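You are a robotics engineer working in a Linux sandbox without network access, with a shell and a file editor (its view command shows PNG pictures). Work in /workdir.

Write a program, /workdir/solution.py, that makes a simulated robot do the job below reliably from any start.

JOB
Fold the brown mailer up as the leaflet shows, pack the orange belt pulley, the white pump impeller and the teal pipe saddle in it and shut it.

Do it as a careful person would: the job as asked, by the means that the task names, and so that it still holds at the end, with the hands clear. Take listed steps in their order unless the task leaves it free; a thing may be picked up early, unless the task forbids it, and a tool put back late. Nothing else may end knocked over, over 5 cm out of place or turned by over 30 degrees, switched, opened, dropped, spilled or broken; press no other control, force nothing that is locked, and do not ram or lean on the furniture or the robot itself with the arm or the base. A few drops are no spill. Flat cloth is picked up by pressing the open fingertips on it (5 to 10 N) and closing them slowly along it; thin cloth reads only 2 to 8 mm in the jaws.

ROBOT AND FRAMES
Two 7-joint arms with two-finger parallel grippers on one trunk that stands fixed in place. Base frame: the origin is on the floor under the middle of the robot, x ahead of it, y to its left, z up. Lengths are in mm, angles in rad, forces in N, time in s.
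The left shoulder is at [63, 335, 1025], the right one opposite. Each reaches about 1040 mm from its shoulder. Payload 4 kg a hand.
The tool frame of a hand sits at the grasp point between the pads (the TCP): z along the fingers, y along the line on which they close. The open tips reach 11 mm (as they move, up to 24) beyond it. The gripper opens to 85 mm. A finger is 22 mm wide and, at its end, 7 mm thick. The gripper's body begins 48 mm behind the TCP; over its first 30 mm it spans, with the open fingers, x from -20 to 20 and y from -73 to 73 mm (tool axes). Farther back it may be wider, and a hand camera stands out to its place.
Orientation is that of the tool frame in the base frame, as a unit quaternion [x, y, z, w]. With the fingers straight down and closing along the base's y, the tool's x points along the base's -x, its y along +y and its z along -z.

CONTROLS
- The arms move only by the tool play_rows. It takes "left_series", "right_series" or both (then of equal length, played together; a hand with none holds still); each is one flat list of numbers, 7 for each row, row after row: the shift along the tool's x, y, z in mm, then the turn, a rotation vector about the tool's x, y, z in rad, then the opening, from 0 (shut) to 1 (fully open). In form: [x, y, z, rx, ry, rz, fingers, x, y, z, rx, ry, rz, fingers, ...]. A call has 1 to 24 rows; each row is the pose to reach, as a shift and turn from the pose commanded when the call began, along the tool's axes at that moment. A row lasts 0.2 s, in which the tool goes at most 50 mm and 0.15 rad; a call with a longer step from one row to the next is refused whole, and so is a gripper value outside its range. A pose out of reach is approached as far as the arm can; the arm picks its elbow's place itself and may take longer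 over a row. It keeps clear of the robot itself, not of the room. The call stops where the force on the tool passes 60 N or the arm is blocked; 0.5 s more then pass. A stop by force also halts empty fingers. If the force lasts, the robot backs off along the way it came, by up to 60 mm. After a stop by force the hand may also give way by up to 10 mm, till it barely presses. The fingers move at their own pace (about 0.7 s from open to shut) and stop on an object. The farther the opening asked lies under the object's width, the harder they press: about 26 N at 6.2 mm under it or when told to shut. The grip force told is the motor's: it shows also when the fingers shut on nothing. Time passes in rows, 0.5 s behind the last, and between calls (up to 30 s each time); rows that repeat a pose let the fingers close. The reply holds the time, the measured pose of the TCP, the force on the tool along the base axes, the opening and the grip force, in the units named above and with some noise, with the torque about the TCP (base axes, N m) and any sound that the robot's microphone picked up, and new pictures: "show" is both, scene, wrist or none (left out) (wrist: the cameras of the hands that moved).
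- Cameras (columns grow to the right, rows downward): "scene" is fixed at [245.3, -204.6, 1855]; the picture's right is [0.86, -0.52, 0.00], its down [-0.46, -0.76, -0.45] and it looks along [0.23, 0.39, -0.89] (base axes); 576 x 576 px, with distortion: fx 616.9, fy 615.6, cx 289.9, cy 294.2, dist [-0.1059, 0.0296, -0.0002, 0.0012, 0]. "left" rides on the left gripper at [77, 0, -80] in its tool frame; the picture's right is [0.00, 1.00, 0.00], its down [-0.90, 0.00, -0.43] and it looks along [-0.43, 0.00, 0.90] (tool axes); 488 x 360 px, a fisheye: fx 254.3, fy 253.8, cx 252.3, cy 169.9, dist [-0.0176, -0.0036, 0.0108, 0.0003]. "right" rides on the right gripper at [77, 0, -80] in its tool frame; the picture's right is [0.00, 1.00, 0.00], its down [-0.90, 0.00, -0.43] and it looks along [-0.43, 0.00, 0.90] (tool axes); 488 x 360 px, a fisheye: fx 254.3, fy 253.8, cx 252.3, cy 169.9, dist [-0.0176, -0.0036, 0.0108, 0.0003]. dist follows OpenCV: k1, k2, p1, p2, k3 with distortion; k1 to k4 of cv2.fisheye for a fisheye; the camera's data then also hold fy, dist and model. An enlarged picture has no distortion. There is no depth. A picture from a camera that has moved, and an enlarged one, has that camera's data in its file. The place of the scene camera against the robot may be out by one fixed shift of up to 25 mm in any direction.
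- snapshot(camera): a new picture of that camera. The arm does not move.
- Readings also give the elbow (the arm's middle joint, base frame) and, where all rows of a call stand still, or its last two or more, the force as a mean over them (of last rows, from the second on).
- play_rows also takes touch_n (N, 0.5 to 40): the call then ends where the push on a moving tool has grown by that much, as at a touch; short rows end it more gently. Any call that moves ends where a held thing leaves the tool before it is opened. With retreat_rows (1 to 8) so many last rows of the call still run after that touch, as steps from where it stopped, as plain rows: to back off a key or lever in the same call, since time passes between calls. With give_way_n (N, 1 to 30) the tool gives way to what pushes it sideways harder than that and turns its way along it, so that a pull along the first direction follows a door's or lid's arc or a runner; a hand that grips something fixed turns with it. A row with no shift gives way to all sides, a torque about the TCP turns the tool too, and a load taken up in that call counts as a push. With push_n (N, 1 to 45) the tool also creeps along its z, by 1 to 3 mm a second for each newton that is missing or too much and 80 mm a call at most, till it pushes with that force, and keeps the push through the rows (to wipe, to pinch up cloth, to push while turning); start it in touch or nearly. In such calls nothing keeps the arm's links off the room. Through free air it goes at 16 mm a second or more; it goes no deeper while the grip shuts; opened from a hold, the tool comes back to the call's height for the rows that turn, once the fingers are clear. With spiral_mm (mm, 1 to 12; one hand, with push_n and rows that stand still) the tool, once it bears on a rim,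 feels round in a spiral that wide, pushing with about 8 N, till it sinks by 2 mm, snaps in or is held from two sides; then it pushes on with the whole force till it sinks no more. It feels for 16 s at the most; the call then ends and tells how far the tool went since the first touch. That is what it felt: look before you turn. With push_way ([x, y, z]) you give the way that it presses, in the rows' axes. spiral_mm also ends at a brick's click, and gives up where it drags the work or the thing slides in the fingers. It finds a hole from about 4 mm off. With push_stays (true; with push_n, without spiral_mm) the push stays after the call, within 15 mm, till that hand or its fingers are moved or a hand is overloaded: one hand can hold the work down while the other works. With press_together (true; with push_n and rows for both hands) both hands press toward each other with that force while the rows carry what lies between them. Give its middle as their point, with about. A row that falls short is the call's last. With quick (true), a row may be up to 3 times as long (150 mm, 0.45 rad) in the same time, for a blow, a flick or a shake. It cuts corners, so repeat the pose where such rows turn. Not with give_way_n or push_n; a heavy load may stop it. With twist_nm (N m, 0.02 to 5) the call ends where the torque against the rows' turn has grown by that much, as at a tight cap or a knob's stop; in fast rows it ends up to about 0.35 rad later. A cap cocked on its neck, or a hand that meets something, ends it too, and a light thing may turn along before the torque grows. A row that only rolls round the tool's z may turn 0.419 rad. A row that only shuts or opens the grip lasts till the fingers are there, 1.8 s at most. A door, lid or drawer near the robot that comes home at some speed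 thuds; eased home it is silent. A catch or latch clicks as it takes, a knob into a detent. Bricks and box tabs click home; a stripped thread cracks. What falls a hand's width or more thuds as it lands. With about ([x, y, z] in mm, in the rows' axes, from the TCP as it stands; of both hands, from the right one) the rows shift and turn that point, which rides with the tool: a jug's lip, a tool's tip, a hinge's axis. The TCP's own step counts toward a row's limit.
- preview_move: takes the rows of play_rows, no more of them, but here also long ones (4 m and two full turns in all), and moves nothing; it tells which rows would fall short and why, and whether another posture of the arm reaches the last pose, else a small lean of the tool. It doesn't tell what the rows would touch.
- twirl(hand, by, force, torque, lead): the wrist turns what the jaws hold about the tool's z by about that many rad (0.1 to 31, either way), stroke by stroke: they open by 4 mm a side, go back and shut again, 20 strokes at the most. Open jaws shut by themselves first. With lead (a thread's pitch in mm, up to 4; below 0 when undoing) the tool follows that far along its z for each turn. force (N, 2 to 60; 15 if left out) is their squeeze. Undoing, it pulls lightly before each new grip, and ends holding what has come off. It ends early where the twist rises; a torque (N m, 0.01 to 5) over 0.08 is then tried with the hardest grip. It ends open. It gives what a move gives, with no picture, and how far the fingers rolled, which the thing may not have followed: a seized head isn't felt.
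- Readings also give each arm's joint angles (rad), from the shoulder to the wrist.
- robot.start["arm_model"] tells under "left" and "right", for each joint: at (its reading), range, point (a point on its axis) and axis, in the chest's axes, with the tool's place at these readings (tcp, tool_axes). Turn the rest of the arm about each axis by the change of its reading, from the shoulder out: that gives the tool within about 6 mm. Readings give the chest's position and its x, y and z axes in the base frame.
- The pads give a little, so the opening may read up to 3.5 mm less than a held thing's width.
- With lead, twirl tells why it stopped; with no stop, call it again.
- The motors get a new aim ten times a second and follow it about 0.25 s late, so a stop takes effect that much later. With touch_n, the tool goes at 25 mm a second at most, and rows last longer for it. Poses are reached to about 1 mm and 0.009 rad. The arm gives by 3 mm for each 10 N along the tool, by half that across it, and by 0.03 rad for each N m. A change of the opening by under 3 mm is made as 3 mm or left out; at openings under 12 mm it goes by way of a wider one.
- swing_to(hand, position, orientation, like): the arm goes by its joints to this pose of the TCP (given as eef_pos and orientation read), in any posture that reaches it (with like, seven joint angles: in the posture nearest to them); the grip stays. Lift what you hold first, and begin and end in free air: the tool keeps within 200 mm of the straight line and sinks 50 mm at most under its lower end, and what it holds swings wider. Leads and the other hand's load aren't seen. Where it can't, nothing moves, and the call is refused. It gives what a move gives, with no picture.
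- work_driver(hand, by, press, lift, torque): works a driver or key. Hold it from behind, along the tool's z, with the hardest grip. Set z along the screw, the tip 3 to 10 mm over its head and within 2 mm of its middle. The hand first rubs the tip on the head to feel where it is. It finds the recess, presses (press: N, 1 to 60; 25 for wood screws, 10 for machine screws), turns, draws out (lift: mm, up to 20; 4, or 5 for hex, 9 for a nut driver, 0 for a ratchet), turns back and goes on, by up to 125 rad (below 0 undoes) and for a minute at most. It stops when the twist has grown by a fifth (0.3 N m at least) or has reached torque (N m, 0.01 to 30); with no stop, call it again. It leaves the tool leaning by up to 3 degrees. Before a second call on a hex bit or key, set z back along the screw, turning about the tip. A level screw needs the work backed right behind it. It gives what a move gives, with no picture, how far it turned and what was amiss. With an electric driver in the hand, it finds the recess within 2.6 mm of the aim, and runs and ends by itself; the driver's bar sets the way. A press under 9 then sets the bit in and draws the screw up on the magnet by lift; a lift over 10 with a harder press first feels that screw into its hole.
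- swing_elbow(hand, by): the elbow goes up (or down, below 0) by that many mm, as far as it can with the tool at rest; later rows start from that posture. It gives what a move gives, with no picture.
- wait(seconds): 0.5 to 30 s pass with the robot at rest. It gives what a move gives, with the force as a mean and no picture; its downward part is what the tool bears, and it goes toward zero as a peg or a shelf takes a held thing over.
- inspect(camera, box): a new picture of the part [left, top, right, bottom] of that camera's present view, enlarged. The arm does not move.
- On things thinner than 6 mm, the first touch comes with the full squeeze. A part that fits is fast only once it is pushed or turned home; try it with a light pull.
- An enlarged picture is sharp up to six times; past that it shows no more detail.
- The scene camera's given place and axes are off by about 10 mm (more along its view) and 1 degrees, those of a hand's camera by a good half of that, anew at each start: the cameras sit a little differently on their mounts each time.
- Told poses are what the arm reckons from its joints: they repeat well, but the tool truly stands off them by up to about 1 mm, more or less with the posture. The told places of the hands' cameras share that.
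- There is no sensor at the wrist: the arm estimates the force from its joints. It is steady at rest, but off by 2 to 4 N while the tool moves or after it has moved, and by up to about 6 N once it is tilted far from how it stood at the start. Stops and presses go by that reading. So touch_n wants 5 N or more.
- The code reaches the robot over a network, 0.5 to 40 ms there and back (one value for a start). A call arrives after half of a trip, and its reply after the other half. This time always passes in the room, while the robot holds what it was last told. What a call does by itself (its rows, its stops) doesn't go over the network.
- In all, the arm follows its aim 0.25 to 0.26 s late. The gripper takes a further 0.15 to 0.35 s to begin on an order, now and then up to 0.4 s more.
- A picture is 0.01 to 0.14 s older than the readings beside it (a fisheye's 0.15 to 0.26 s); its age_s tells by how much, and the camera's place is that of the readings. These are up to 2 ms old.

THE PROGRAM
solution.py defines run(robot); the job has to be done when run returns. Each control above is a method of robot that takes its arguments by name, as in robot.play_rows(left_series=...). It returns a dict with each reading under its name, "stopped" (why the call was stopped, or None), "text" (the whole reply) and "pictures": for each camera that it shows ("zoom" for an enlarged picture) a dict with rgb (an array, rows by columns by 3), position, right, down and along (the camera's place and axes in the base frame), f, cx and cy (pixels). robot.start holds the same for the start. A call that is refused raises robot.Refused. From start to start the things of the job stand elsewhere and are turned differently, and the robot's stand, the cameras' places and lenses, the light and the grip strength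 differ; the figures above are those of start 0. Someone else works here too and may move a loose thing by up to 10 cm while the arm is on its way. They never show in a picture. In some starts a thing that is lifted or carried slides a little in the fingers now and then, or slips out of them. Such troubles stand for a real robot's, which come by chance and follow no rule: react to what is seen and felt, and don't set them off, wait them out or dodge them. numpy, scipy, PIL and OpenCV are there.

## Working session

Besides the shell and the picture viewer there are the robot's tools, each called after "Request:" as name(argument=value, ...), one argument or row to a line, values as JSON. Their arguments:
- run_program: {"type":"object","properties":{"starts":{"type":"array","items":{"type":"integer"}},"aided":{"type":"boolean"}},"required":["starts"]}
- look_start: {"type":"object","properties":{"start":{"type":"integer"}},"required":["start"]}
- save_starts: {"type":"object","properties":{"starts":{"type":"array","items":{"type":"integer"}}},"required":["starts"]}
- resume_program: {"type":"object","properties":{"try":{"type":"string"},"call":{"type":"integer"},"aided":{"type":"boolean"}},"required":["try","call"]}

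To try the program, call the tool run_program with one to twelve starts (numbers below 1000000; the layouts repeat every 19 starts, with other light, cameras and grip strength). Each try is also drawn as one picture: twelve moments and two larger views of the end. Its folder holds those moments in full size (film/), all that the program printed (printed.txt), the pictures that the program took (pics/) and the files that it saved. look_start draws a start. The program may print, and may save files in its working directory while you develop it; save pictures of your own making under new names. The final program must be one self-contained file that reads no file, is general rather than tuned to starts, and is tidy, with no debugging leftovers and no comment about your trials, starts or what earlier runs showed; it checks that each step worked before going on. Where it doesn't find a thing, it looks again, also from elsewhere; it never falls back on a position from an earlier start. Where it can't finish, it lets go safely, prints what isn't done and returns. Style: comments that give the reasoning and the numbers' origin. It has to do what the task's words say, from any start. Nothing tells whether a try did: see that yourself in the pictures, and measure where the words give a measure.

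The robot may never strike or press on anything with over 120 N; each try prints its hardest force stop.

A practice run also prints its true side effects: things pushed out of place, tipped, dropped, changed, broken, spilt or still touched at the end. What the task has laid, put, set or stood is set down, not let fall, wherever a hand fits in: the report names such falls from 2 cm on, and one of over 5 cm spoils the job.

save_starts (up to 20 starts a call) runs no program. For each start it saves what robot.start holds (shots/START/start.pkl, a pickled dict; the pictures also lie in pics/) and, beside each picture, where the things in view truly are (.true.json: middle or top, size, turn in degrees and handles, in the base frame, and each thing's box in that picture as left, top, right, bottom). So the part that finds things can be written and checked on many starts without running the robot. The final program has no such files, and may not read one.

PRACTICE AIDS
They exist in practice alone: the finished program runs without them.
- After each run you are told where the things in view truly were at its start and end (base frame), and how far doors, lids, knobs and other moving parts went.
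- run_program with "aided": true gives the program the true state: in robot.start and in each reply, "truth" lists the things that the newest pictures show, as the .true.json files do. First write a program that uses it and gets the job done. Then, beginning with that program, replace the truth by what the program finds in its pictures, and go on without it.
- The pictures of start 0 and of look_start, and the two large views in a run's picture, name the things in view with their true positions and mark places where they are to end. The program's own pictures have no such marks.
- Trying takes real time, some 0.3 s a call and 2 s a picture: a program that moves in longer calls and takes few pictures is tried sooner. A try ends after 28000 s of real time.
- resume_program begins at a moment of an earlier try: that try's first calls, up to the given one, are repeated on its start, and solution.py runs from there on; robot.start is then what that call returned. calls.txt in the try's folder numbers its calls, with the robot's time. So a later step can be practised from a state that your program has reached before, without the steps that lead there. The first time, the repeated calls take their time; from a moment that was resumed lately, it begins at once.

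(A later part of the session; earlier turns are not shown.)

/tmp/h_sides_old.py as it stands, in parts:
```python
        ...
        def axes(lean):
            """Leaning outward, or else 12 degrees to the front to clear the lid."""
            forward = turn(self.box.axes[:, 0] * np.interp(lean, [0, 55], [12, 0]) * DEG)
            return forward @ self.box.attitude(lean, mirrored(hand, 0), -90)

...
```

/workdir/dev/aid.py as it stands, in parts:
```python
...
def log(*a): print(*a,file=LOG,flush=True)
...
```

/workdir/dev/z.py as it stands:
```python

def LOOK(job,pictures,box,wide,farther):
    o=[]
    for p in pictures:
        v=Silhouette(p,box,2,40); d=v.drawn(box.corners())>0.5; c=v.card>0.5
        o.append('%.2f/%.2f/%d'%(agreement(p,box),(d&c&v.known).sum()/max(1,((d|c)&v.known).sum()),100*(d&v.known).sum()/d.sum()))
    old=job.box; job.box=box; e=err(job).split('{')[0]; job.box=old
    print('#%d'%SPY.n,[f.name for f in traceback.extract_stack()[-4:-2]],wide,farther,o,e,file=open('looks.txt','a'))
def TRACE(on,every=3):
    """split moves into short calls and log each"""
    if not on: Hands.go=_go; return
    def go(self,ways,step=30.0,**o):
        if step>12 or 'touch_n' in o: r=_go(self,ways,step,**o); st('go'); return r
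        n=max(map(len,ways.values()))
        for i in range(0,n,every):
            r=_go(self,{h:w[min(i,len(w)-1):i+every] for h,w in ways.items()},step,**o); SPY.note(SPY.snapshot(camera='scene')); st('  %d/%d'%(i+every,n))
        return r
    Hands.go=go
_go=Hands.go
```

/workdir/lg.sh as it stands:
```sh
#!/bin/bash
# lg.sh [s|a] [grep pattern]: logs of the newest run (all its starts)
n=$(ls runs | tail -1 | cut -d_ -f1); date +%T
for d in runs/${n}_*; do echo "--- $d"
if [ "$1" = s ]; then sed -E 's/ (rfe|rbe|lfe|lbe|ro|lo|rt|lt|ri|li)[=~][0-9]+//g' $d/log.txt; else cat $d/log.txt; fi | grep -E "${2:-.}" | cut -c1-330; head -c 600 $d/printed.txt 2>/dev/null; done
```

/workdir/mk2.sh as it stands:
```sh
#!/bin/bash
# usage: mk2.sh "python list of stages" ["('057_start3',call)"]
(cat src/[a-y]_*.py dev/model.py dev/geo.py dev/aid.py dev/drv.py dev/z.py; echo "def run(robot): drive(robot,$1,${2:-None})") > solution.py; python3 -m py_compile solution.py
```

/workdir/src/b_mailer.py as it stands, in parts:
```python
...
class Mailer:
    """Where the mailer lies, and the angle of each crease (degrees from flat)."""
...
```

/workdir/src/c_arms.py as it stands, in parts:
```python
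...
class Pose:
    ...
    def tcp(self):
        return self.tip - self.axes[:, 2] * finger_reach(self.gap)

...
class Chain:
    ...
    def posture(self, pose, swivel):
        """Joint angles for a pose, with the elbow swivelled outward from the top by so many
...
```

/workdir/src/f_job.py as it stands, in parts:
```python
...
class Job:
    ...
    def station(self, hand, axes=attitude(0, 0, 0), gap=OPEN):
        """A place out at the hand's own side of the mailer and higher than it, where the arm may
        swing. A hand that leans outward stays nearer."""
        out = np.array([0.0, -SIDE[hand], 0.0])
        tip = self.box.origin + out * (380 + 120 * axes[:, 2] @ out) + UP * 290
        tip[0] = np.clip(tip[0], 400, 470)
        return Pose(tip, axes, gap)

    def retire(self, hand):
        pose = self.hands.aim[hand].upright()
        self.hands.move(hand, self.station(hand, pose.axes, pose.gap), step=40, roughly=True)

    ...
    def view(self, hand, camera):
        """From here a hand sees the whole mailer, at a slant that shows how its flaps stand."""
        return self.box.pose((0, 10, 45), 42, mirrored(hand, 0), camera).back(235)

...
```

Request:
run_program(
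  starts=[7012,7019,7021,7028,7017,7026],
)

```text
start 7012: the program ran to its end; ended at 842 s after 385 calls; force stops 0; side effects: none; picture: runs/085_start7012/film.png
truly, at the start (base frame, mm): brown mailer middle [349.0, 47.0, 741.0], turned -96.0 degrees; orange belt pulley middle [374.0, -289.0, 752.0], turned -56.0 degrees; brown mailer inside top [353.0, 47.0, 743.0], turned -96.0 degrees; white pump impeller middle [431.0, -249.0, 752.0], turned -56.0 degrees; teal pipe saddle middle [489.0, -210.0, 752.0], turned -56.0 degrees; brown mailer left lid wing middle [528.0, 130.0, 741.0], turned to 0.0 degrees (shut 90.0, open 0.0); brown mailer left back ear middle [444.0, 145.0, 741.0], turned to 0.0 degrees (shut 90.0, open 0.0); brown mailer lid middle [517.0, 29.0, 741.0], turned to -0.0 degrees (shut 90.0, open 0.0); brown mailer tuck flap middle [597.0, 20.0, 741.0], turned to -0.0 degrees (shut 90.0, open 0.0); brown mailer back wall middle [434.0, 38.0, 741.0], turned to -0.0 degrees (shut 90.0, open 0.0); brown mailer left outer wall middle [362.0, 169.0, 741.0], turned to -0.0 degrees (shut 90.0, open 0.0); brown mailer left wall top middle [366.0, 206.0, 741.0], turned to -0.0 degrees (shut 90.0, open 0.0); brown mailer left inner wall middle [370.0, 242.0, 741.0], turned to -0.0 degrees (shut 90.0, open 0.0); brown mailer right lid wing middle [505.0, -73.0, 741.0], turned to 0.0 degrees (shut 90.0, open 0.0); brown mailer right back ear middle [420.0, -69.0, 741.0], turned to 0.0 degrees (shut 90.0, open 0.0); grey order tray middle [431.0, -249.0, 744.0], turned -56.0 degrees
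truly, at the end (base frame, mm): brown mailer middle [484.0, 120.0, 741.0], turned -92.0 degrees; orange belt pulley middle [500.0, 79.0, 751.0], turned -2.0 degrees; brown mailer inside top [488.0, 120.0, 743.0], turned -92.0 degrees; teal pipe saddle middle [458.0, 122.0, 751.0], turned 88.0 degrees; grey order tray middle [431.0, -249.0, 744.0], turned -56.0 degrees; blue cloth middle [614.0, 565.0, 763.0], its own corners [[537.0, 589.0, 741.0], [544.0, 476.0, 747.0], [691.0, 599.0, 741.0], [598.0, 627.0, 758.0]], 21% lying open; brown mailer right wall top middle [481.0, 35.0, 810.0], turned to 89.9 degrees (shut 90.0, open 0.0); brown mailer left wall top middle [486.0, 205.0, 809.0], turned to 92.8 degrees (shut 90.0, open 0.0); brown mailer right outer wall middle [481.0, 31.0, 776.0], turned to 89.6 degrees (shut 90.0, open 0.0); brown mailer left outer wall middle [486.0, 208.0, 776.0], turned to 89.6 degrees (shut 90.0, open 0.0); brown mailer right lid wing middle [483.0, 42.0, 783.0], turned to 89.1 degrees (shut 90.0, open 0.0); brown mailer right inner wall middle [481.0, 38.0, 776.0], turned to 89.5 degrees (shut 90.0, open 0.0); brown mailer left lid wing middle [488.0, 197.0, 783.0], turned to 90.1 degrees (shut 90.0, open 0.0); brown mailer left inner wall middle [486.0, 201.0, 776.0], turned to 86.6 degrees (shut 90.0, open 0.0)
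truly, parts that move: brown mailer left lid wing turns from 90 (shut) to 0 (open) degrees: 0 at the start, -1.3 to 153.2 on the way, 90.1 at the end; brown mailer left back ear turns from 90 (shut) to 0 (open) degrees: 0 at the start, -43.8 to 157.1 on the way, 89.5 at the end; brown mailer lid turns from 90 (shut) to 0 (open) degrees: -0 at the start, -28.2 to 91.4 on the way, 91.3 at the end; brown mailer tuck flap turns from 90 (shut) to 0 (open) degrees: -0 at the start, -1.6 to 124.5 on the way, 88.3 at the end; brown mailer back wall turns from 90 (shut) to 0 (open) degrees: -0 at the start, -0 to 152.5 on the way, 91.1 at the end; brown mailer left outer wall turns from 90 (shut) to 0 (open) degrees: -0 at the start, -0 to 90.4 on the way, 89.6 at the end; brown mailer left wall top turns from 90 (shut) to 0 (open) degrees: -0 at the start, -0 to 98.8 on the way, 92.8 at the end; brown mailer left inner wall turns from 90 (shut) to 0 (open) degrees: -0 at the start, -0 to 109.7 on the way, 86.6 at the end
The mailer is folded, packed and shut.

start 7019: the program ran to its end; ended at 834 s after 384 calls; force stops 0; side effects: none; picture: runs/085_start7019/film.png
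truly, at the start (base frame, mm): brown mailer middle [390.0, 113.0, 741.0], turned -48.0 degrees; orange belt pulley middle [398.0, -281.0, 752.0], turned 48.0 degrees; brown mailer inside top [393.0, 116.0, 743.0], turned -48.0 degrees; white pump impeller middle [346.0, -234.0, 752.0], turned 48.0 degrees; teal pipe saddle middle [295.0, -187.0, 752.0], turned 48.0 degrees; brown mailer right back ear middle [525.0, 90.0, 741.0], turned to 0.0 degrees (shut 90.0, open 0.0); brown mailer right lid wing middle [584.0, 151.0, 741.0], turned to 0.0 degrees (shut 90.0, open 0.0); brown mailer back wall middle [453.0, 171.0, 741.0], turned to -0.0 degrees (shut 90.0, open 0.0); brown mailer lid middle [515.0, 227.0, 741.0], turned to -0.0 degrees (shut 90.0, open 0.0); brown mailer right outer wall middle [472.0, 22.0, 741.0], turned to -0.0 degrees (shut 90.0, open 0.0); brown mailer tuck flap middle [575.0, 281.0, 741.0], turned to -0.0 degrees (shut 90.0, open 0.0); brown mailer right wall top middle [498.0, -5.0, 741.0], turned to -0.0 degrees (shut 90.0, open 0.0); brown mailer left lid wing middle [446.0, 302.0, 741.0], turned to 0.0 degrees (shut 90.0, open 0.0); brown mailer right inner wall middle [522.0, -32.0, 741.0], turned to -0.0 degrees (shut 90.0, open 0.0); brown mailer left back ear middle [380.0, 249.0, 741.0], turned to 0.0 degrees (shut 90.0, open 0.0); brown mailer right front ear middle [400.0, -23.0, 741.0], turned to -0.0 degrees (shut 90.0, open 0.0)
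truly, at the end (base frame, mm): brown mailer middle [483.0, 117.0, 741.0], turned -91.0 degrees; orange belt pulley middle [498.0, 74.0, 751.0], turned 100.0 degrees; brown mailer inside top [487.0, 117.0, 743.0], turned -91.0 degrees; teal pipe saddle middle [459.0, 117.0, 751.0], turned 89.0 degrees; blue cloth middle [614.0, 565.0, 763.0], its own corners [[537.0, 589.0, 741.0], [544.0, 476.0, 747.0], [691.0, 599.0, 741.0], [598.0, 627.0, 758.0]], 21% lying open; grey order tray middle [346.0, -234.0, 744.0], turned 48.0 degrees; brown mailer right wall top middle [482.0, 32.0, 809.0], turned to 91.3 degrees (shut 90.0, open 0.0); brown mailer left wall top middle [484.0, 202.0, 809.0], turned to 92.8 degrees (shut 90.0, open 0.0); brown mailer right outer wall middle [482.0, 28.0, 776.0], turned to 89.6 degrees (shut 90.0, open 0.0); brown mailer left outer wall middle [484.0, 206.0, 776.0], turned to 89.6 degrees (shut 90.0, open 0.0); brown mailer left lid wing middle [485.0, 194.0, 785.0], turned to 89.1 degrees (shut 90.0, open 0.0); brown mailer right lid wing middle [483.0, 40.0, 785.0], turned to 89.9 degrees (shut 90.0, open 0.0); brown mailer right inner wall middle [482.0, 36.0, 776.0], turned to 88.1 degrees (shut 90.0, open 0.0); brown mailer left inner wall middle [484.0, 198.0, 776.0], turned to 86.6 degrees (shut 90.0, open 0.0)
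truly, parts that move: brown mailer right back ear turns from 90 (shut) to 0 (open) degrees: 0 at the start, -48 to 155.3 on the way, 89.4 at the end; brown mailer right lid wing turns from 90 (shut) to 0 (open) degrees: 0 at the start, -11.7 to 154.7 on the way, 89.9 at the end; brown mailer back wall turns from 90 (shut) to 0 (open) degrees: -0 at the start, -0 to 153.5 on the way, 91 at the end; brown mailer lid turns from 90 (shut) to 0 (open) degrees: -0 at the start, -29.5 to 89.1 on the way, 88.9 at the end; brown mailer right outer wall turns from 90 (shut) to 0 (open) degrees: -0 at the start, -0.1 to 90.4 on the way, 89.6 at the end; brown mailer tuck flap turns from 90 (shut) to 0 (open) degrees: -0 at the start, -1.7 to 125.2 on the way, 90.7 at the end; brown mailer right wall top turns from 90 (shut) to 0 (open) degrees: -0 at the start, -0 to 97.5 on the way, 91.3 at the end; brown mailer left lid wing turns from 90 (shut) to 0 (open) degrees: 0 at the start, 0 to 151.3 on the way, 89.1 at the end
The mailer is folded, packed and shut.

start 7021: the program ran to its end; ended at 851 s after 392 calls; force stops 0; side effects: none; picture: runs/085_start7021/film.png
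truly, at the start (base frame, mm): brown mailer middle [385.0, 143.0, 741.0], turned -36.0 degrees; orange belt pulley middle [521.0, -115.0, 752.0], turned -172.0 degrees; brown mailer inside top [388.0, 147.0, 743.0], turned -36.0 degrees; white pump impeller middle [530.0, -185.0, 752.0], turned -172.0 degrees; teal pipe saddle middle [539.0, -254.0, 752.0], turned -172.0 degrees; brown mailer lid middle [486.0, 280.0, 741.0], turned to -0.0 degrees (shut 90.0, open 0.0); brown mailer right lid wing middle [568.0, 218.0, 741.0], turned to 0.0 degrees (shut 90.0, open 0.0); brown mailer tuck flap middle [534.0, 344.0, 741.0], turned to -0.0 degrees (shut 90.0, open 0.0); brown mailer back wall middle [436.0, 212.0, 741.0], turned to -0.0 degrees (shut 90.0, open 0.0); brown mailer right back ear middle [522.0, 147.0, 741.0], turned to 0.0 degrees (shut 90.0, open 0.0); brown mailer left lid wing middle [404.0, 340.0, 741.0], turned to 0.0 degrees (shut 90.0, open 0.0); brown mailer left back ear middle [349.0, 275.0, 741.0], turned to 0.0 degrees (shut 90.0, open 0.0); brown mailer right outer wall middle [484.0, 70.0, 741.0], turned to -0.0 degrees (shut 90.0, open 0.0); grey order tray middle [530.0, -185.0, 744.0], turned -172.0 degrees; brown mailer right wall top middle [514.0, 48.0, 741.0], turned to -0.0 degrees (shut 90.0, open 0.0); brown mailer right inner wall middle [543.0, 27.0, 741.0], turned to -0.0 degrees (shut 90.0, open 0.0)
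truly, at the end (base frame, mm): brown mailer middle [481.0, 120.0, 741.0], turned -91.0 degrees; orange belt pulley middle [496.0, 79.0, 751.0], turned -147.0 degrees; brown mailer inside top [485.0, 120.0, 743.0], turned -91.0 degrees; teal pipe saddle middle [467.0, 120.0, 751.0], turned -91.0 degrees; grey order tray middle [530.0, -185.0, 744.0], turned -172.0 degrees; blue cloth middle [619.0, 565.0, 762.0], its own corners [[537.0, 589.0, 741.0], [544.0, 477.0, 747.0], [693.0, 601.0, 741.0], [603.0, 628.0, 765.0]], 24% lying open; brown mailer right wall top middle [480.0, 34.0, 810.0], turned to 90.4 degrees (shut 90.0, open 0.0); brown mailer left wall top middle [483.0, 205.0, 809.0], turned to 92.9 degrees (shut 90.0, open 0.0); brown mailer right outer wall middle [480.0, 31.0, 776.0], turned to 89.6 degrees (shut 90.0, open 0.0); brown mailer left outer wall middle [483.0, 208.0, 776.0], turned to 89.6 degrees (shut 90.0, open 0.0); brown mailer right lid wing middle [482.0, 42.0, 782.0], turned to 89.3 degrees (shut 90.0, open 0.0); brown mailer right front ear middle [451.0, 35.0, 774.0], turned to 89.5 degrees (shut 90.0, open 0.0); brown mailer right inner wall middle [480.0, 38.0, 776.0], turned to 89.0 degrees (shut 90.0, open 0.0); brown mailer left lid wing middle [485.0, 197.0, 782.0], turned to 89.1 degrees (shut 90.0, open 0.0); brown mailer left inner wall middle [483.0, 201.0, 776.0], turned to 86.5 degrees (shut 90.0, open 0.0)
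truly, parts that move: brown mailer lid turns from 90 (shut) to 0 (open) degrees: -0 at the start, -28.9 to 91.5 on the way, 91.4 at the end; brown mailer right lid wing turns from 90 (shut) to 0 (open) degrees: 0 at the start, -11.1 to 153.4 on the way, 89.3 at the end; brown mailer tuck flap turns from 90 (shut) to 0 (open) degrees: -0 at the start, -1.8 to 125.2 on the way, 88.2 at the end; brown mailer back wall turns from 90 (shut) to 0 (open) degrees: -0 at the start, -0 to 152.8 on the way, 91.1 at the end; brown mailer right back ear turns from 90 (shut) to 0 (open) degrees: 0 at the start, -45.2 to 154 on the way, 89.5 at the end; brown mailer left lid wing turns from 90 (shut) to 0 (open) degrees: 0 at the start, 0 to 151.5 on the way, 89.1 at the end; brown mailer left back ear turns from 90 (shut) to 0 (open) degrees: 0 at the start, -45.2 to 155.5 on the way, 89.5 at the end; brown mailer right outer wall turns from 90 (shut) to 0 (open) degrees: -0 at the start, -0.3 to 90.4 on the way, 89.6 at the end
The mailer is folded, packed and shut.

start 7028: the program ran to its end; ended at 850 s after 384 calls; force stops 0; side effects: none; picture: runs/085_start7028/film.png
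truly, at the start (base frame, mm): brown mailer middle [423.0, 126.0, 741.0], turned -130.0 degrees; orange belt pulley middle [446.0, -186.0, 752.0], turned -90.0 degrees; brown mailer inside top [426.0, 124.0, 743.0], turned -130.0 degrees; white pump impeller middle [516.0, -186.0, 752.0], turned -90.0 degrees; teal pipe saddle middle [585.0, -185.0, 752.0], turned -90.0 degrees; grey order tray middle [516.0, -186.0, 744.0], turned -90.0 degrees; brown mailer left outer wall middle [501.0, 220.0, 741.0], turned to -0.0 degrees (shut 90.0, open 0.0); brown mailer left back ear middle [556.0, 155.0, 741.0], turned to 0.0 degrees (shut 90.0, open 0.0); brown mailer left wall top middle [525.0, 249.0, 741.0], turned to -0.0 degrees (shut 90.0, open 0.0); brown mailer left inner wall middle [548.0, 277.0, 741.0], turned to -0.0 degrees (shut 90.0, open 0.0); brown mailer back wall middle [489.0, 71.0, 741.0], turned to -0.0 degrees (shut 90.0, open 0.0); brown mailer left front ear middle [427.0, 263.0, 741.0], turned to -0.0 degrees (shut 90.0, open 0.0); brown mailer left lid wing middle [618.0, 96.0, 741.0], turned to 0.0 degrees (shut 90.0, open 0.0); brown mailer right lid wing middle [487.0, -60.0, 741.0], turned to 0.0 degrees (shut 90.0, open 0.0); brown mailer front wall middle [357.0, 181.0, 741.0], turned to 0.0 degrees (shut 90.0, open 0.0); brown mailer lid middle [553.0, 18.0, 741.0], turned to -0.0 degrees (shut 90.0, open 0.0)
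truly, at the end (base frame, mm): brown mailer middle [486.0, 120.0, 741.0], turned -91.0 degrees; orange belt pulley middle [501.0, 80.0, 751.0], turned -61.0 degrees; brown mailer inside top [490.0, 120.0, 743.0], turned -91.0 degrees; teal pipe saddle middle [461.0, 119.0, 751.0], turned 90.0 degrees; grey order tray middle [516.0, -186.0, 744.0], turned -90.0 degrees; blue cloth middle [613.0, 615.0, 763.0], its own corners [[537.0, 639.0, 741.0], [544.0, 526.0, 747.0], [691.0, 649.0, 741.0], [598.0, 677.0, 758.0]], 21% lying open; brown mailer left wall top middle [487.0, 205.0, 809.0], turned to 93.1 degrees (shut 90.0, open 0.0); brown mailer right wall top middle [484.0, 35.0, 809.0], turned to 91.2 degrees (shut 90.0, open 0.0); brown mailer left outer wall middle [487.0, 208.0, 776.0], turned to 89.6 degrees (shut 90.0, open 0.0); brown mailer right outer wall middle [484.0, 31.0, 776.0], turned to 89.6 degrees (shut 90.0, open 0.0); brown mailer left lid wing middle [489.0, 197.0, 783.0], turned to 89.2 degrees (shut 90.0, open 0.0); brown mailer right lid wing middle [486.0, 43.0, 783.0], turned to 89.1 degrees (shut 90.0, open 0.0); brown mailer right front ear middle [455.0, 35.0, 774.0], turned to 89.4 degrees (shut 90.0, open 0.0); brown mailer left inner wall middle [487.0, 201.0, 776.0], turned to 86.3 degrees (shut 90.0, open 0.0); brown mailer right inner wall middle [484.0, 39.0, 776.0], turned to 88.2 degrees (shut 90.0, open 0.0)
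truly, parts that move: brown mailer left outer wall turns from 90 (shut) to 0 (open) degrees: -0 at the start, -0 to 90.4 on the way, 89.6 at the end; brown mailer left back ear turns from 90 (shut) to 0 (open) degrees: 0 at the start, -49.6 to 155.4 on the way, 89.5 at the end; brown mailer left wall top turns from 90 (shut) to 0 (open) degrees: -0 at the start, -0 to 98.5 on the way, 93.1 at the end; brown mailer left inner wall turns from 90 (shut) to 0 (open) degrees: -0 at the start, -0 to 108.6 on the way, 86.3 at the end; brown mailer back wall turns from 90 (shut) to 0 (open) degrees: -0 at the start, -0 to 154 on the way, 91.1 at the end; brown mailer left front ear turns from 90 (shut) to 0 (open) degrees: -0 at the start, -0 to 157.3 on the way, 89.6 at the end; brown mailer left lid wing turns from 90 (shut) to 0 (open) degrees: 0 at the start, 0 to 151.5 on the way, 89.2 at the end; brown mailer right lid wing turns from 90 (shut) to 0 (open) degrees: 0 at the start, -10.3 to 148.4 on the way, 89.1 at the end
The mailer is folded, packed and shut.

start 7017: the program ran to its end; ended at 842 s after 385 calls; force stops 0; side effects: none; picture: runs/085_start7017/film.png
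truly, at the start (base frame, mm): brown mailer middle [447.0, 65.0, 741.0], turned -102.0 degrees; orange belt pulley middle [626.0, -199.0, 752.0], turned 135.0 degrees; brown mailer inside top [451.0, 65.0, 743.0], turned -102.0 degrees; white pump impeller middle [576.0, -248.0, 752.0], turned 135.0 degrees; teal pipe saddle middle [526.0, -297.0, 752.0], turned 135.0 degrees; grey order tray middle [576.0, -248.0, 744.0], turned 135.0 degrees; brown mailer left outer wall middle [472.0, 185.0, 741.0], turned to -0.0 degrees (shut 90.0, open 0.0); brown mailer left front ear middle [386.0, 188.0, 741.0], turned to -0.0 degrees (shut 90.0, open 0.0); brown mailer front wall middle [363.0, 83.0, 741.0], turned to 0.0 degrees (shut 90.0, open 0.0); brown mailer left wall top middle [479.0, 222.0, 741.0], turned to -0.0 degrees (shut 90.0, open 0.0); brown mailer left back ear middle [551.0, 154.0, 741.0], turned to 0.0 degrees (shut 90.0, open 0.0); brown mailer back wall middle [531.0, 48.0, 741.0], turned to -0.0 degrees (shut 90.0, open 0.0); brown mailer right inner wall middle [407.0, -127.0, 741.0], turned to -0.0 degrees (shut 90.0, open 0.0); brown mailer left inner wall middle [487.0, 258.0, 741.0], turned to -0.0 degrees (shut 90.0, open 0.0); brown mailer right wall top middle [414.0, -91.0, 741.0], turned to -0.0 degrees (shut 90.0, open 0.0); brown mailer right front ear middle [343.0, -23.0, 741.0], turned to -0.0 degrees (shut 90.0, open 0.0)
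truly, at the end (base frame, mm): brown mailer middle [486.0, 120.0, 741.0], turned -92.0 degrees; orange belt pulley middle [502.0, 80.0, 751.0], turned -167.0 degrees; brown mailer inside top [490.0, 120.0, 743.0], turned -92.0 degrees; teal pipe saddle middle [469.0, 121.0, 751.0], turned -91.0 degrees; grey order tray middle [576.0, -248.0, 744.0], turned 135.0 degrees; brown mailer right wall top middle [483.0, 35.0, 809.0], turned to 90.8 degrees (shut 90.0, open 0.0); brown mailer left wall top middle [488.0, 206.0, 809.0], turned to 92.4 degrees (shut 90.0, open 0.0); blue cloth middle [714.0, 565.0, 763.0], its own corners [[637.0, 588.0, 741.0], [644.0, 476.0, 747.0], [791.0, 599.0, 741.0], [698.0, 626.0, 758.0]], 21% lying open; brown mailer right outer wall middle [483.0, 32.0, 776.0], turned to 89.6 degrees (shut 90.0, open 0.0); brown mailer left outer wall middle [488.0, 209.0, 776.0], turned to 89.6 degrees (shut 90.0, open 0.0); brown mailer right lid wing middle [485.0, 43.0, 783.0], turned to 89.1 degrees (shut 90.0, open 0.0); brown mailer left lid wing middle [489.0, 198.0, 783.0], turned to 89.1 degrees (shut 90.0, open 0.0); brown mailer right inner wall middle [483.0, 39.0, 776.0], turned to 88.6 degrees (shut 90.0, open 0.0); brown mailer left inner wall middle [488.0, 202.0, 776.0], turned to 87.0 degrees (shut 90.0, open 0.0)
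truly, parts that move: brown mailer left outer wall turns from 90 (shut) to 0 (open) degrees: -0 at the start, -0 to 90.3 on the way, 89.6 at the end; brown mailer left front ear turns from 90 (shut) to 0 (open) degrees: -0 at the start, -0 to 156.7 on the way, 89.4 at the end; brown mailer front wall turns from 90 (shut) to 0 (open) degrees: 0 at the start, -16.3 to 90.6 on the way, 89.3 at the end; brown mailer left wall top turns from 90 (shut) to 0 (open) degrees: -0 at the start, -0 to 98.2 on the way, 92.4 at the end; brown mailer left back ear turns from 90 (shut) to 0 (open) degrees: 0 at the start, -45.8 to 157.1 on the way, 89.5 at the end; brown mailer back wall turns from 90 (shut) to 0 (open) degrees: -0 at the start, -0 to 153 on the way, 91 at the end; brown mailer right inner wall turns from 90 (shut) to 0 (open) degrees: -0 at the start, -0 to 109.2 on the way, 88.6 at the end; brown mailer left inner wall turns from 90 (shut) to 0 (open) degrees: -0 at the start, -0 to 109.9 on the way, 87 at the end
The mailer is folded, packed and shut.

start 7026: the program ran to its end; ended at 750 s after 347 calls; force stops 0; side effects: none; picture: runs/085_start7026/film.png
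truly, at the start (base frame, mm): brown mailer middle [479.0, 160.0, 741.0], turned -87.0 degrees; orange belt pulley middle [561.0, -140.0, 752.0], turned -89.0 degrees; brown mailer inside top [483.0, 160.0, 743.0], turned -87.0 degrees; white pump impeller middle [631.0, -139.0, 752.0], turned -89.0 degrees; teal pipe saddle middle [701.0, -137.0, 752.0], turned -89.0 degrees; brown mailer left outer wall middle [472.0, 282.0, 741.0], turned to -0.0 degrees (shut 90.0, open 0.0); brown mailer left back ear middle [556.0, 273.0, 741.0], turned to 0.0 degrees (shut 90.0, open 0.0); brown mailer left wall top middle [469.0, 320.0, 741.0], turned to -0.0 degrees (shut 90.0, open 0.0); brown mailer back wall middle [564.0, 165.0, 741.0], turned to -0.0 degrees (shut 90.0, open 0.0); brown mailer left front ear middle [389.0, 263.0, 741.0], turned to -0.0 degrees (shut 90.0, open 0.0); brown mailer front wall middle [394.0, 155.0, 741.0], turned to 0.0 degrees (shut 90.0, open 0.0); brown mailer left inner wall middle [467.0, 356.0, 741.0], turned to -0.0 degrees (shut 90.0, open 0.0); brown mailer left lid wing middle [641.0, 272.0, 741.0], turned to 0.0 degrees (shut 90.0, open 0.0); brown mailer lid middle [648.0, 170.0, 741.0], turned to -0.0 degrees (shut 90.0, open 0.0); brown mailer right back ear middle [569.0, 58.0, 741.0], turned to 0.0 degrees (shut 90.0, open 0.0); brown mailer right outer wall middle [486.0, 38.0, 741.0], turned to -0.0 degrees (shut 90.0, open 0.0)
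truly, at the end (base frame, mm): brown mailer middle [482.0, 119.0, 741.0], turned -91.0 degrees; orange belt pulley middle [499.0, 77.0, 751.0], turned -65.0 degrees; brown mailer inside top [486.0, 119.0, 743.0], turned -91.0 degrees; white pump impeller middle [501.0, 158.0, 751.0], turned -60.0 degrees; teal pipe saddle middle [457.0, 120.0, 751.0], turned 89.0 degrees; brown mailer left lid wing middle [547.0, 220.0, 858.0], turned to 0.9 degrees (shut 90.0, open 0.0); brown mailer right lid wing middle [521.0, 40.0, 863.0], turned to 88.4 degrees (shut 90.0, open 0.0); brown mailer left wall top middle [483.0, 204.0, 809.0], turned to 93.7 degrees (shut 90.0, open 0.0); grey order tray middle [631.0, -139.0, 744.0], turned -89.0 degrees; brown mailer right wall top middle [482.0, 33.0, 809.0], turned to 91.4 degrees (shut 90.0, open 0.0); brown mailer tuck flap middle [533.0, 118.0, 924.0], turned to 68.3 degrees (shut 90.0, open 0.0); brown mailer left outer wall middle [483.0, 207.0, 776.0], turned to 89.6 degrees (shut 90.0, open 0.0); brown mailer left inner wall middle [483.0, 200.0, 776.0], turned to 85.7 degrees (shut 90.0, open 0.0); brown mailer left back ear middle [512.0, 203.0, 774.0], turned to 89.5 degrees (shut 90.0, open 0.0); blue cloth middle [713.0, 615.0, 763.0], its own corners [[637.0, 639.0, 741.0], [644.0, 526.0, 747.0], [791.0, 649.0, 741.0], [698.0, 677.0, 758.0]], 21% lying open; brown mailer right outer wall middle [482.0, 30.0, 776.0], turned to 89.6 degrees (shut 90.0, open 0.0)
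truly, parts that move: brown mailer left outer wall turns from 90 (shut) to 0 (open) degrees: -0 at the start, -0 to 90 on the way, 89.6 at the end; brown mailer left back ear turns from 90 (shut) to 0 (open) degrees: 0 at the start, -46.8 to 154.7 on the way, 89.5 at the end; brown mailer left wall top turns from 90 (shut) to 0 (open) degrees: -0 at the start, -0 to 98.3 on the way, 93.7 at the end; brown mailer back wall turns from 90 (shut) to 0 (open) degrees: -0 at the start, -0.1 to 153.2 on the way, 89.6 at the end; brown mailer left front ear turns from 90 (shut) to 0 (open) degrees: -0 at the start, -0 to 156.8 on the way, 89.5 at the end; brown mailer front wall turns from 90 (shut) to 0 (open) degrees: 0 at the start, -16.1 to 91 on the way, 89.7 at the end; brown mailer left inner wall turns from 90 (shut) to 0 (open) degrees: -0 at the start, -0 to 109 on the way, 85.7 at the end; brown mailer left lid wing turns from 90 (shut) to 0 (open) degrees: 0 at the start, 0 to 1.4 on the way, 0.9 at the end
left arm cannot swing: it found no way there; nothing moved
Stopped: left hand out of reach, approached as far as the arm can: row 9 (row 9: joint 6, 7 at its end (1 is at the shoulder); short by 4.0 mm and 0.157 rad). Not done: fold its tuck and wings; shut it.
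The left hand could not get right away: left hand out of reach, approached as far as the arm can: row 1 (row 1: joint 6, 7 at its end (1 is at the shoulder); short by 25.0 mm and 0.0 rad)
```

```bash
cd /workdir && tail -22 runs/085_start7026/calls.txt | tr '\n' ';'; echo; grep -l "cannot swing" runs/*/printed.txt | tail -20; cat dev/aid.py | head -80
```

```text
325 708.3 s play_rows;326 709.3 s wait;327 709.3 s snapshot;328 712.1 s play_rows;329 720.5 s swing_to;330 721.2 s play_rows;331 722.8 s play_rows;332 723.8 s wait;333 723.8 s snapshot;334 727.2 s play_rows;335 729.5 s play_rows;336 731.4 s play_rows;337 733.6 s play_rows;338 735.4 s play_rows;339 738.5 s play_rows;340 739.2 s play_rows;341 741.6 s play_rows;342 743.9 s play_rows;343 745.2 s play_rows;344 747.5 s play_rows;345 749.3 s play_rows;346 750.0 s play_rows;
runs/085_start7026/printed.txt

# ---- dev: truth and logging
import pickle
np.set_printoptions(precision=1, suppress=True, linewidth=200)
LOG=open('log.txt','w')
def log(*a): print(*a,file=LOG,flush=True)
def short_name(n):
    n=n.replace('brown mailer ','')
    return {'front wall':'front','back wall':'back','tuck flap':'tuck'}.get(n,n.replace('lid wing','wing').replace('outer wall','outer').replace('wall top','top').replace('inner wall','inner'))
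class Spy:
    def __init__(s,robot,n0=0):
        s.r=robot; s.Refused=robot.Refused; s.start=dict(robot.start); s.T={}; s.seen=set(); s.n=n0; s.last=robot.start; s.minhh=1e9; s.minq=(9,''); s.minel=1e9
        if 'arm_model' not in s.start: s.start.update(MODEL)
        s.note(s.start)
    def note(s,r):
        if r.get('truth'): s.seen=set()
        for t in r.get('truth') or []: s.T[short_name(t['name'])]=t; s.seen.add(short_name(t['name']))
        if 'left_eef_pos' in r:
            s.last=r; P=[]
            for h in SIDE:
                ax=Rotation.from_quat(r[h+'_orientation']).as_matrix(); g=min(85,r[h+'_grip_width'])
                P.append(Pose(r[h+'_eef_pos']+ax[:,2]*finger_reach(g),ax,g))
                q=np.array(r[h+'_joint angles']); lim=np.array(MODEL['arm_model'][h]['range'])
                mg=np.minimum(q-lim[:,0],lim[:,1]-q); s.minq=min(s.minq,(mg.min(),h[0]+str(mg.argmin()+1))); s.minel=min(s.minel,r[h+'_elbow'][2])
            s.P=P; s.minhh=min(s.minhh,hh_dist(*P))
            ex=[x for x in r['text'].split('\n') if not x.startswith(('clock','left_','right_','chest','left joints','right joints')) and 'as much as was asked' not in x]
            if ex: log('   #%d'%s.n,' '.join(ex)[:230])
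        return r
    def __getattr__(s,name):
        def f(**k):
            s.n+=1
            return s.note(getattr(s.r,name)(**k))
        return f
    def mailer(s):
        T=s.T; m=T['brown mailer']; A={n:T[n]['now'] for n in CREASES if n in T}
        return Mailer([m['centre'][0],m['centre'][1],740.],m['yaw'],A)
    def st(s,tag,ref=None):
        m=s.mailer(); t=s.T['brown mailer']; ref=ref or m
        ab=lambda n:''.join(w[0] for w in n.split()) if ' ' in n else n
        a=' '.join('%s%s%.0f'%(ab(n),'=' if n in s.seen else '~',v) for n,v in m.angles.items() if abs(v)>1.5)
        hs=' '.join('%s%s d%s f%s g%.0f'%(h[0].upper(),(m.axes.T@(P.tip-m.origin)).round(0).astype(int).tolist(),(m.axes.T@(P.tcp-JOB.hands.aim[h].tcp)).round(0).astype(int).tolist(),(m.axes.T@s.last[h+'_force']).round(0).astype(int).tolist(),s.last[h+'_grip_width']) for h,P in zip(SIDE,s.P)).replace(', ',',')
        log('#%d'%s.n,tag,'|',a,'|',[int(x) for x in t['centre']],int(t['yaw']),t['tilt'],'|',hs,'| hh%.0f q%.2f%s el%.0f sw%d,%d'%(s.minhh,*s.minq,s.minel,*[swivel_of(Chain(s.start,h),s.last[h+'_joint angles']) for h in SIDE]))
        s.minhh=1e9; s.minq=(9,''); s.minel=1e9
```

View /workdir/runs/085_start7026/film.png

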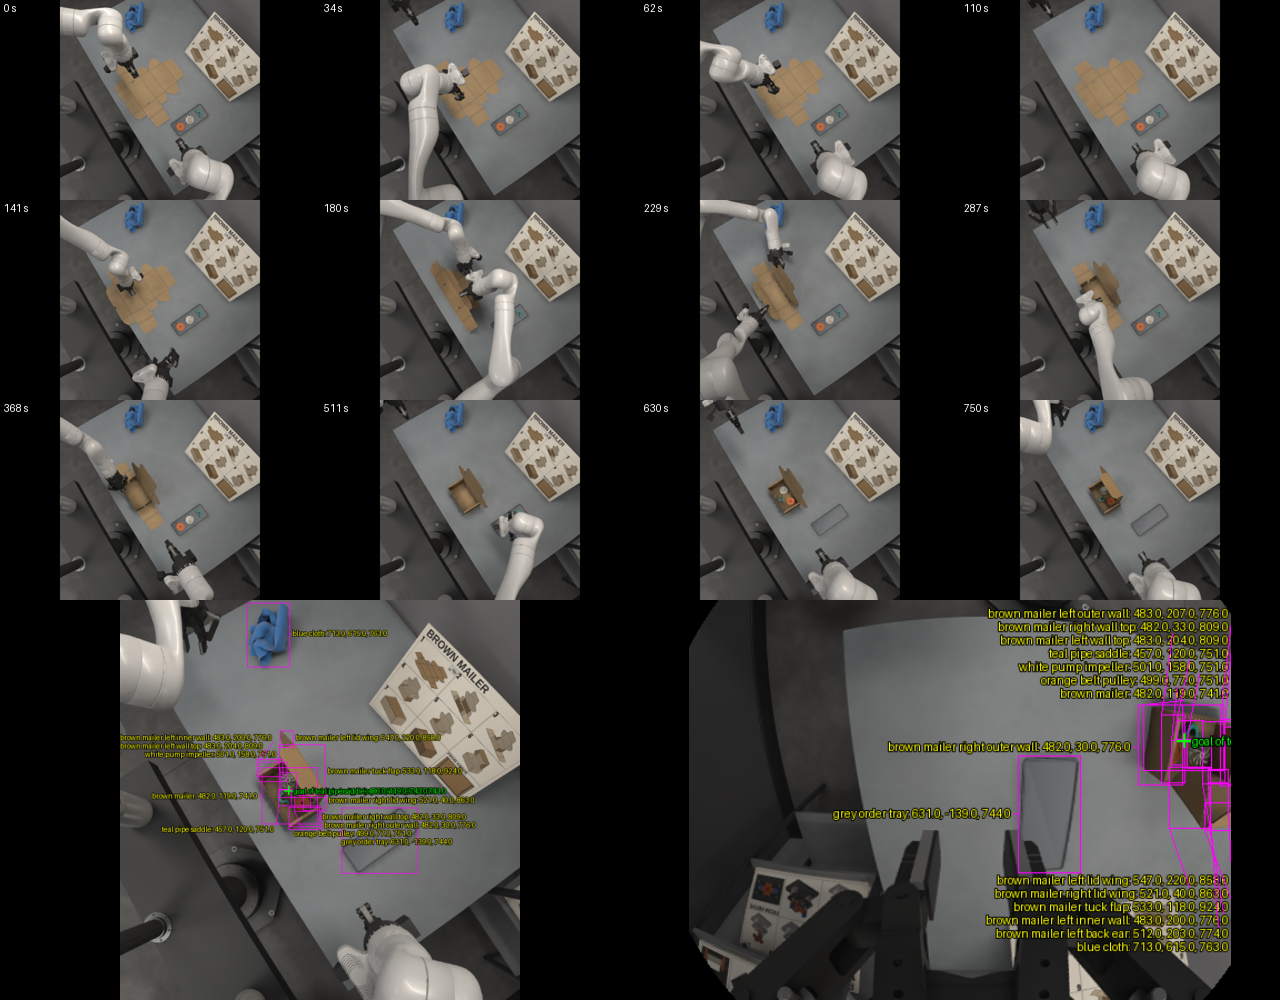

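```bash
cd /workdir && cat > dev/z2.py <<'E'
def PROBE(job):
    hands=job.hands; R=hands.robot
    job.box=Mailer([482,119,740],-91,{'back':89,'front':90,'lid':-3,'tuck':68})
    log('q',np.array(hands.now['left_joint angles']).round(2).tolist(),hands.aim['left'].tip,hands.aim['left'].axes.round(2).tolist())
    _call=hands.call
    def call(control,**a):
        if control=='swing_to':
            try: r=_call(control,**a)
            except R.Refused as e: log('refused',np.round(a.get('like',[]),2).tolist(),np.round(a['position']),e); raise
            log('swung',np.round(a.get('like',[]),2).tolist(),np.round(a['position']),r['left_joint angles']); return r
        return _call(control,**a)
    hands.call=call
    pose=job.station('left',job.view('left',90).axes,0)
    ch=hands.chains['left']
    job.retire('left')
    log('q',np.array(hands.now['left_joint angles']).round(2).tolist())
    for sw in (25,45,10,65,-5,85):
        try:
            hands.call('swing_to',hand='left',position=pose.tcp.tolist(),like=ch.posture(pose,sw).tolist(),orientation=Rotation.from_matrix(pose.axes).as_quat().tolist())
            log('ok',sw); break
        except R.Refused: pass
    hands.call('swing_to',hand='left',position=pose.tcp.tolist(),like=ch.posture(pose,25).tolist(),orientation=Rotation.from_matrix(pose.axes).as_quat().tolist())
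E
sed -i 's#dev/z.py;#dev/z.py dev/z2.py;#' mk2.sh && ./mk2.sh "[PROBE]" && echo ok
```

```text
ok
```

Request:
resume_program(
  try="085_start7026",
  call=339,
)

```text
start 7026: the program ran to its end; ended at 749 s after 3 calls; force stops 0; side effects: parcel right side is still touched; parcel right inner is still touched; picture: runs/086_start7026/film.png
truly, at the start (base frame, mm): brown mailer middle [479.0, 160.0, 741.0], turned -87.0 degrees; orange belt pulley middle [561.0, -140.0, 752.0], turned -89.0 degrees; brown mailer inside top [483.0, 160.0, 743.0], turned -87.0 degrees; white pump impeller middle [631.0, -139.0, 752.0], turned -89.0 degrees; teal pipe saddle middle [701.0, -137.0, 752.0], turned -89.0 degrees; brown mailer left outer wall middle [472.0, 282.0, 741.0], turned to -0.0 degrees (shut 90.0, open 0.0); brown mailer left back ear middle [556.0, 273.0, 741.0], turned to 0.0 degrees (shut 90.0, open 0.0); brown mailer left wall top middle [469.0, 320.0, 741.0], turned to -0.0 degrees (shut 90.0, open 0.0); brown mailer back wall middle [564.0, 165.0, 741.0], turned to -0.0 degrees (shut 90.0, open 0.0); brown mailer left front ear middle [389.0, 263.0, 741.0], turned to -0.0 degrees (shut 90.0, open 0.0); brown mailer front wall middle [394.0, 155.0, 741.0], turned to 0.0 degrees (shut 90.0, open 0.0); brown mailer left inner wall middle [467.0, 356.0, 741.0], turned to -0.0 degrees (shut 90.0, open 0.0); brown mailer left lid wing middle [641.0, 272.0, 741.0], turned to 0.0 degrees (shut 90.0, open 0.0); brown mailer lid middle [648.0, 170.0, 741.0], turned to -0.0 degrees (shut 90.0, open 0.0); brown mailer right back ear middle [569.0, 58.0, 741.0], turned to 0.0 degrees (shut 90.0, open 0.0); brown mailer right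 outer wall middle [486.0, 38.0, 741.0], turned to -0.0 degrees (shut 90.0, open 0.0)
truly, at the end (base frame, mm): brown mailer middle [482.0, 119.0, 741.0], turned -91.0 degrees; orange belt pulley middle [499.0, 78.0, 751.0], turned -65.0 degrees; brown mailer inside top [486.0, 119.0, 743.0], turned -91.0 degrees; white pump impeller middle [501.0, 159.0, 751.0], turned -60.0 degrees; teal pipe saddle middle [456.0, 121.0, 751.0], turned 89.0 degrees; brown mailer right wall top middle [481.0, 34.0, 809.0], turned to 92.5 degrees (shut 90.0, open 0.0); brown mailer right front ear middle [452.0, 34.0, 774.0], turned to 89.5 degrees (shut 90.0, open 0.0); brown mailer right inner wall middle [481.0, 37.0, 776.0], turned to 87.9 degrees (shut 90.0, open 0.0); brown mailer right outer wall middle [481.0, 31.0, 776.0], turned to 89.6 degrees (shut 90.0, open 0.0); brown mailer right back ear middle [510.0, 34.0, 774.0], turned to 89.5 degrees (shut 90.0, open 0.0); brown mailer right lid wing middle [520.0, 41.0, 863.0], turned to 88.3 degrees (shut 90.0, open 0.0); brown mailer front wall middle [430.0, 120.0, 775.0], turned to 89.7 degrees (shut 90.0, open 0.0); brown mailer back wall middle [534.0, 119.0, 776.0], turned to 89.6 degrees (shut 90.0, open 0.0); brown mailer lid middle [545.0, 118.0, 858.0], turned to -13.0 degrees (shut 90.0, open 0.0); brown mailer tuck flap middle [532.0, 119.0, 924.0], turned to 68.3 degrees (shut 90.0, open 0.0); brown mailer left inner wall middle [483.0, 200.0, 776.0], turned to 85.7 degrees (shut 90.0, open 0.0)
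truly, parts that move: brown mailer left outer wall turns from 90 (shut) to 0 (open) degrees: -0 at the start, -0 to 90 on the way, 89.6 at the end; brown mailer left back ear turns from 90 (shut) to 0 (open) degrees: 0 at the start, -46.8 to 154.7 on the way, 89.5 at the end; brown mailer left wall top turns from 90 (shut) to 0 (open) degrees: -0 at the start, -0 to 98.3 on the way, 93.7 at the end; brown mailer back wall turns from 90 (shut) to 0 (open) degrees: -0 at the start, -0.1 to 153.2 on the way, 89.6 at the end; brown mailer left front ear turns from 90 (shut) to 0 (open) degrees: -0 at the start, -0 to 156.8 on the way, 89.5 at the end; brown mailer front wall turns from 90 (shut) to 0 (open) degrees: 0 at the start, -16.1 to 91 on the way, 89.7 at the end; brown mailer left inner wall turns from 90 (shut) to 0 (open) degrees: -0 at the start, -0 to 109 on the way, 85.7 at the end; brown mailer left lid wing turns from 90 (shut) to 0 (open) degrees: 0 at the start, 0 to 1.4 on the way, 0.9 at the end
```

```bash
cd /workdir && ./lg.sh a; grep -n "def swivel_of" -A10 dev/*.py
```

```text
08:03:18
--- runs/086_start7026
q [0.35, 0.5, 1.2, 1.46, -0.47, 1.49, -2.3] [ 470.   498.9 1030.5] [[-1.0, -0.0, -0.0], [-0.0, 1.0, -0.0], [0.0, 0.0, -1.0]]
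#1 == retire left 1s 
q [0.35, 0.5, 1.2, 1.46, -0.47, 1.49, -2.3]
swung [-1.03, 0.63, -0.7, 1.36, -0.28, 1.58, 0.43] [ 470.  435. 1048.] [-1.011, 0.646, -0.658, 1.337, -0.283, 1.59, 0.452]
ok 25
swung [-1.03, 0.63, -0.7, 1.36, -0.28, 1.58, 0.43] [ 470.  435. 1048.] [-1.011, 0.646, -0.658, 1.337, -0.283, 1.59, 0.452]
dev/geo.py:59:def swivel_of(c,q):
dev/geo.py-60-    P=forward(c,np.array(q))[2]; sh,el,wr=P[1],P[3],P[5]; line=unit(wr-sh); up=unit(UP-line*line[2]); e=el-sh; e=e-line*(e@line)
dev/geo.py-61-    return c.side*np.arctan2(line@np.cross(up,e),up@e)/DEG
dev/geo.py-62-def follow(c,q,poses):
dev/geo.py-63-    """min-norm IK along poses; returns joint history"""
dev/geo.py-64-    q=np.array(q,float); out=[]
dev/geo.py-65-    for P in poses:
dev/geo.py-66-        while True:
dev/geo.py-67-            R,t,pts,axs=np.eye(3),np.zeros(3),[],[]
dev/geo.py-68-            for point,axis,angle in zip(c.points,c.axes,q-c.zero):
dev/geo.py-69-                pts.append(R@point+t); axs.append(R@axis); R=R@turn(axis*angle); t=pts[-1]-R@point
```

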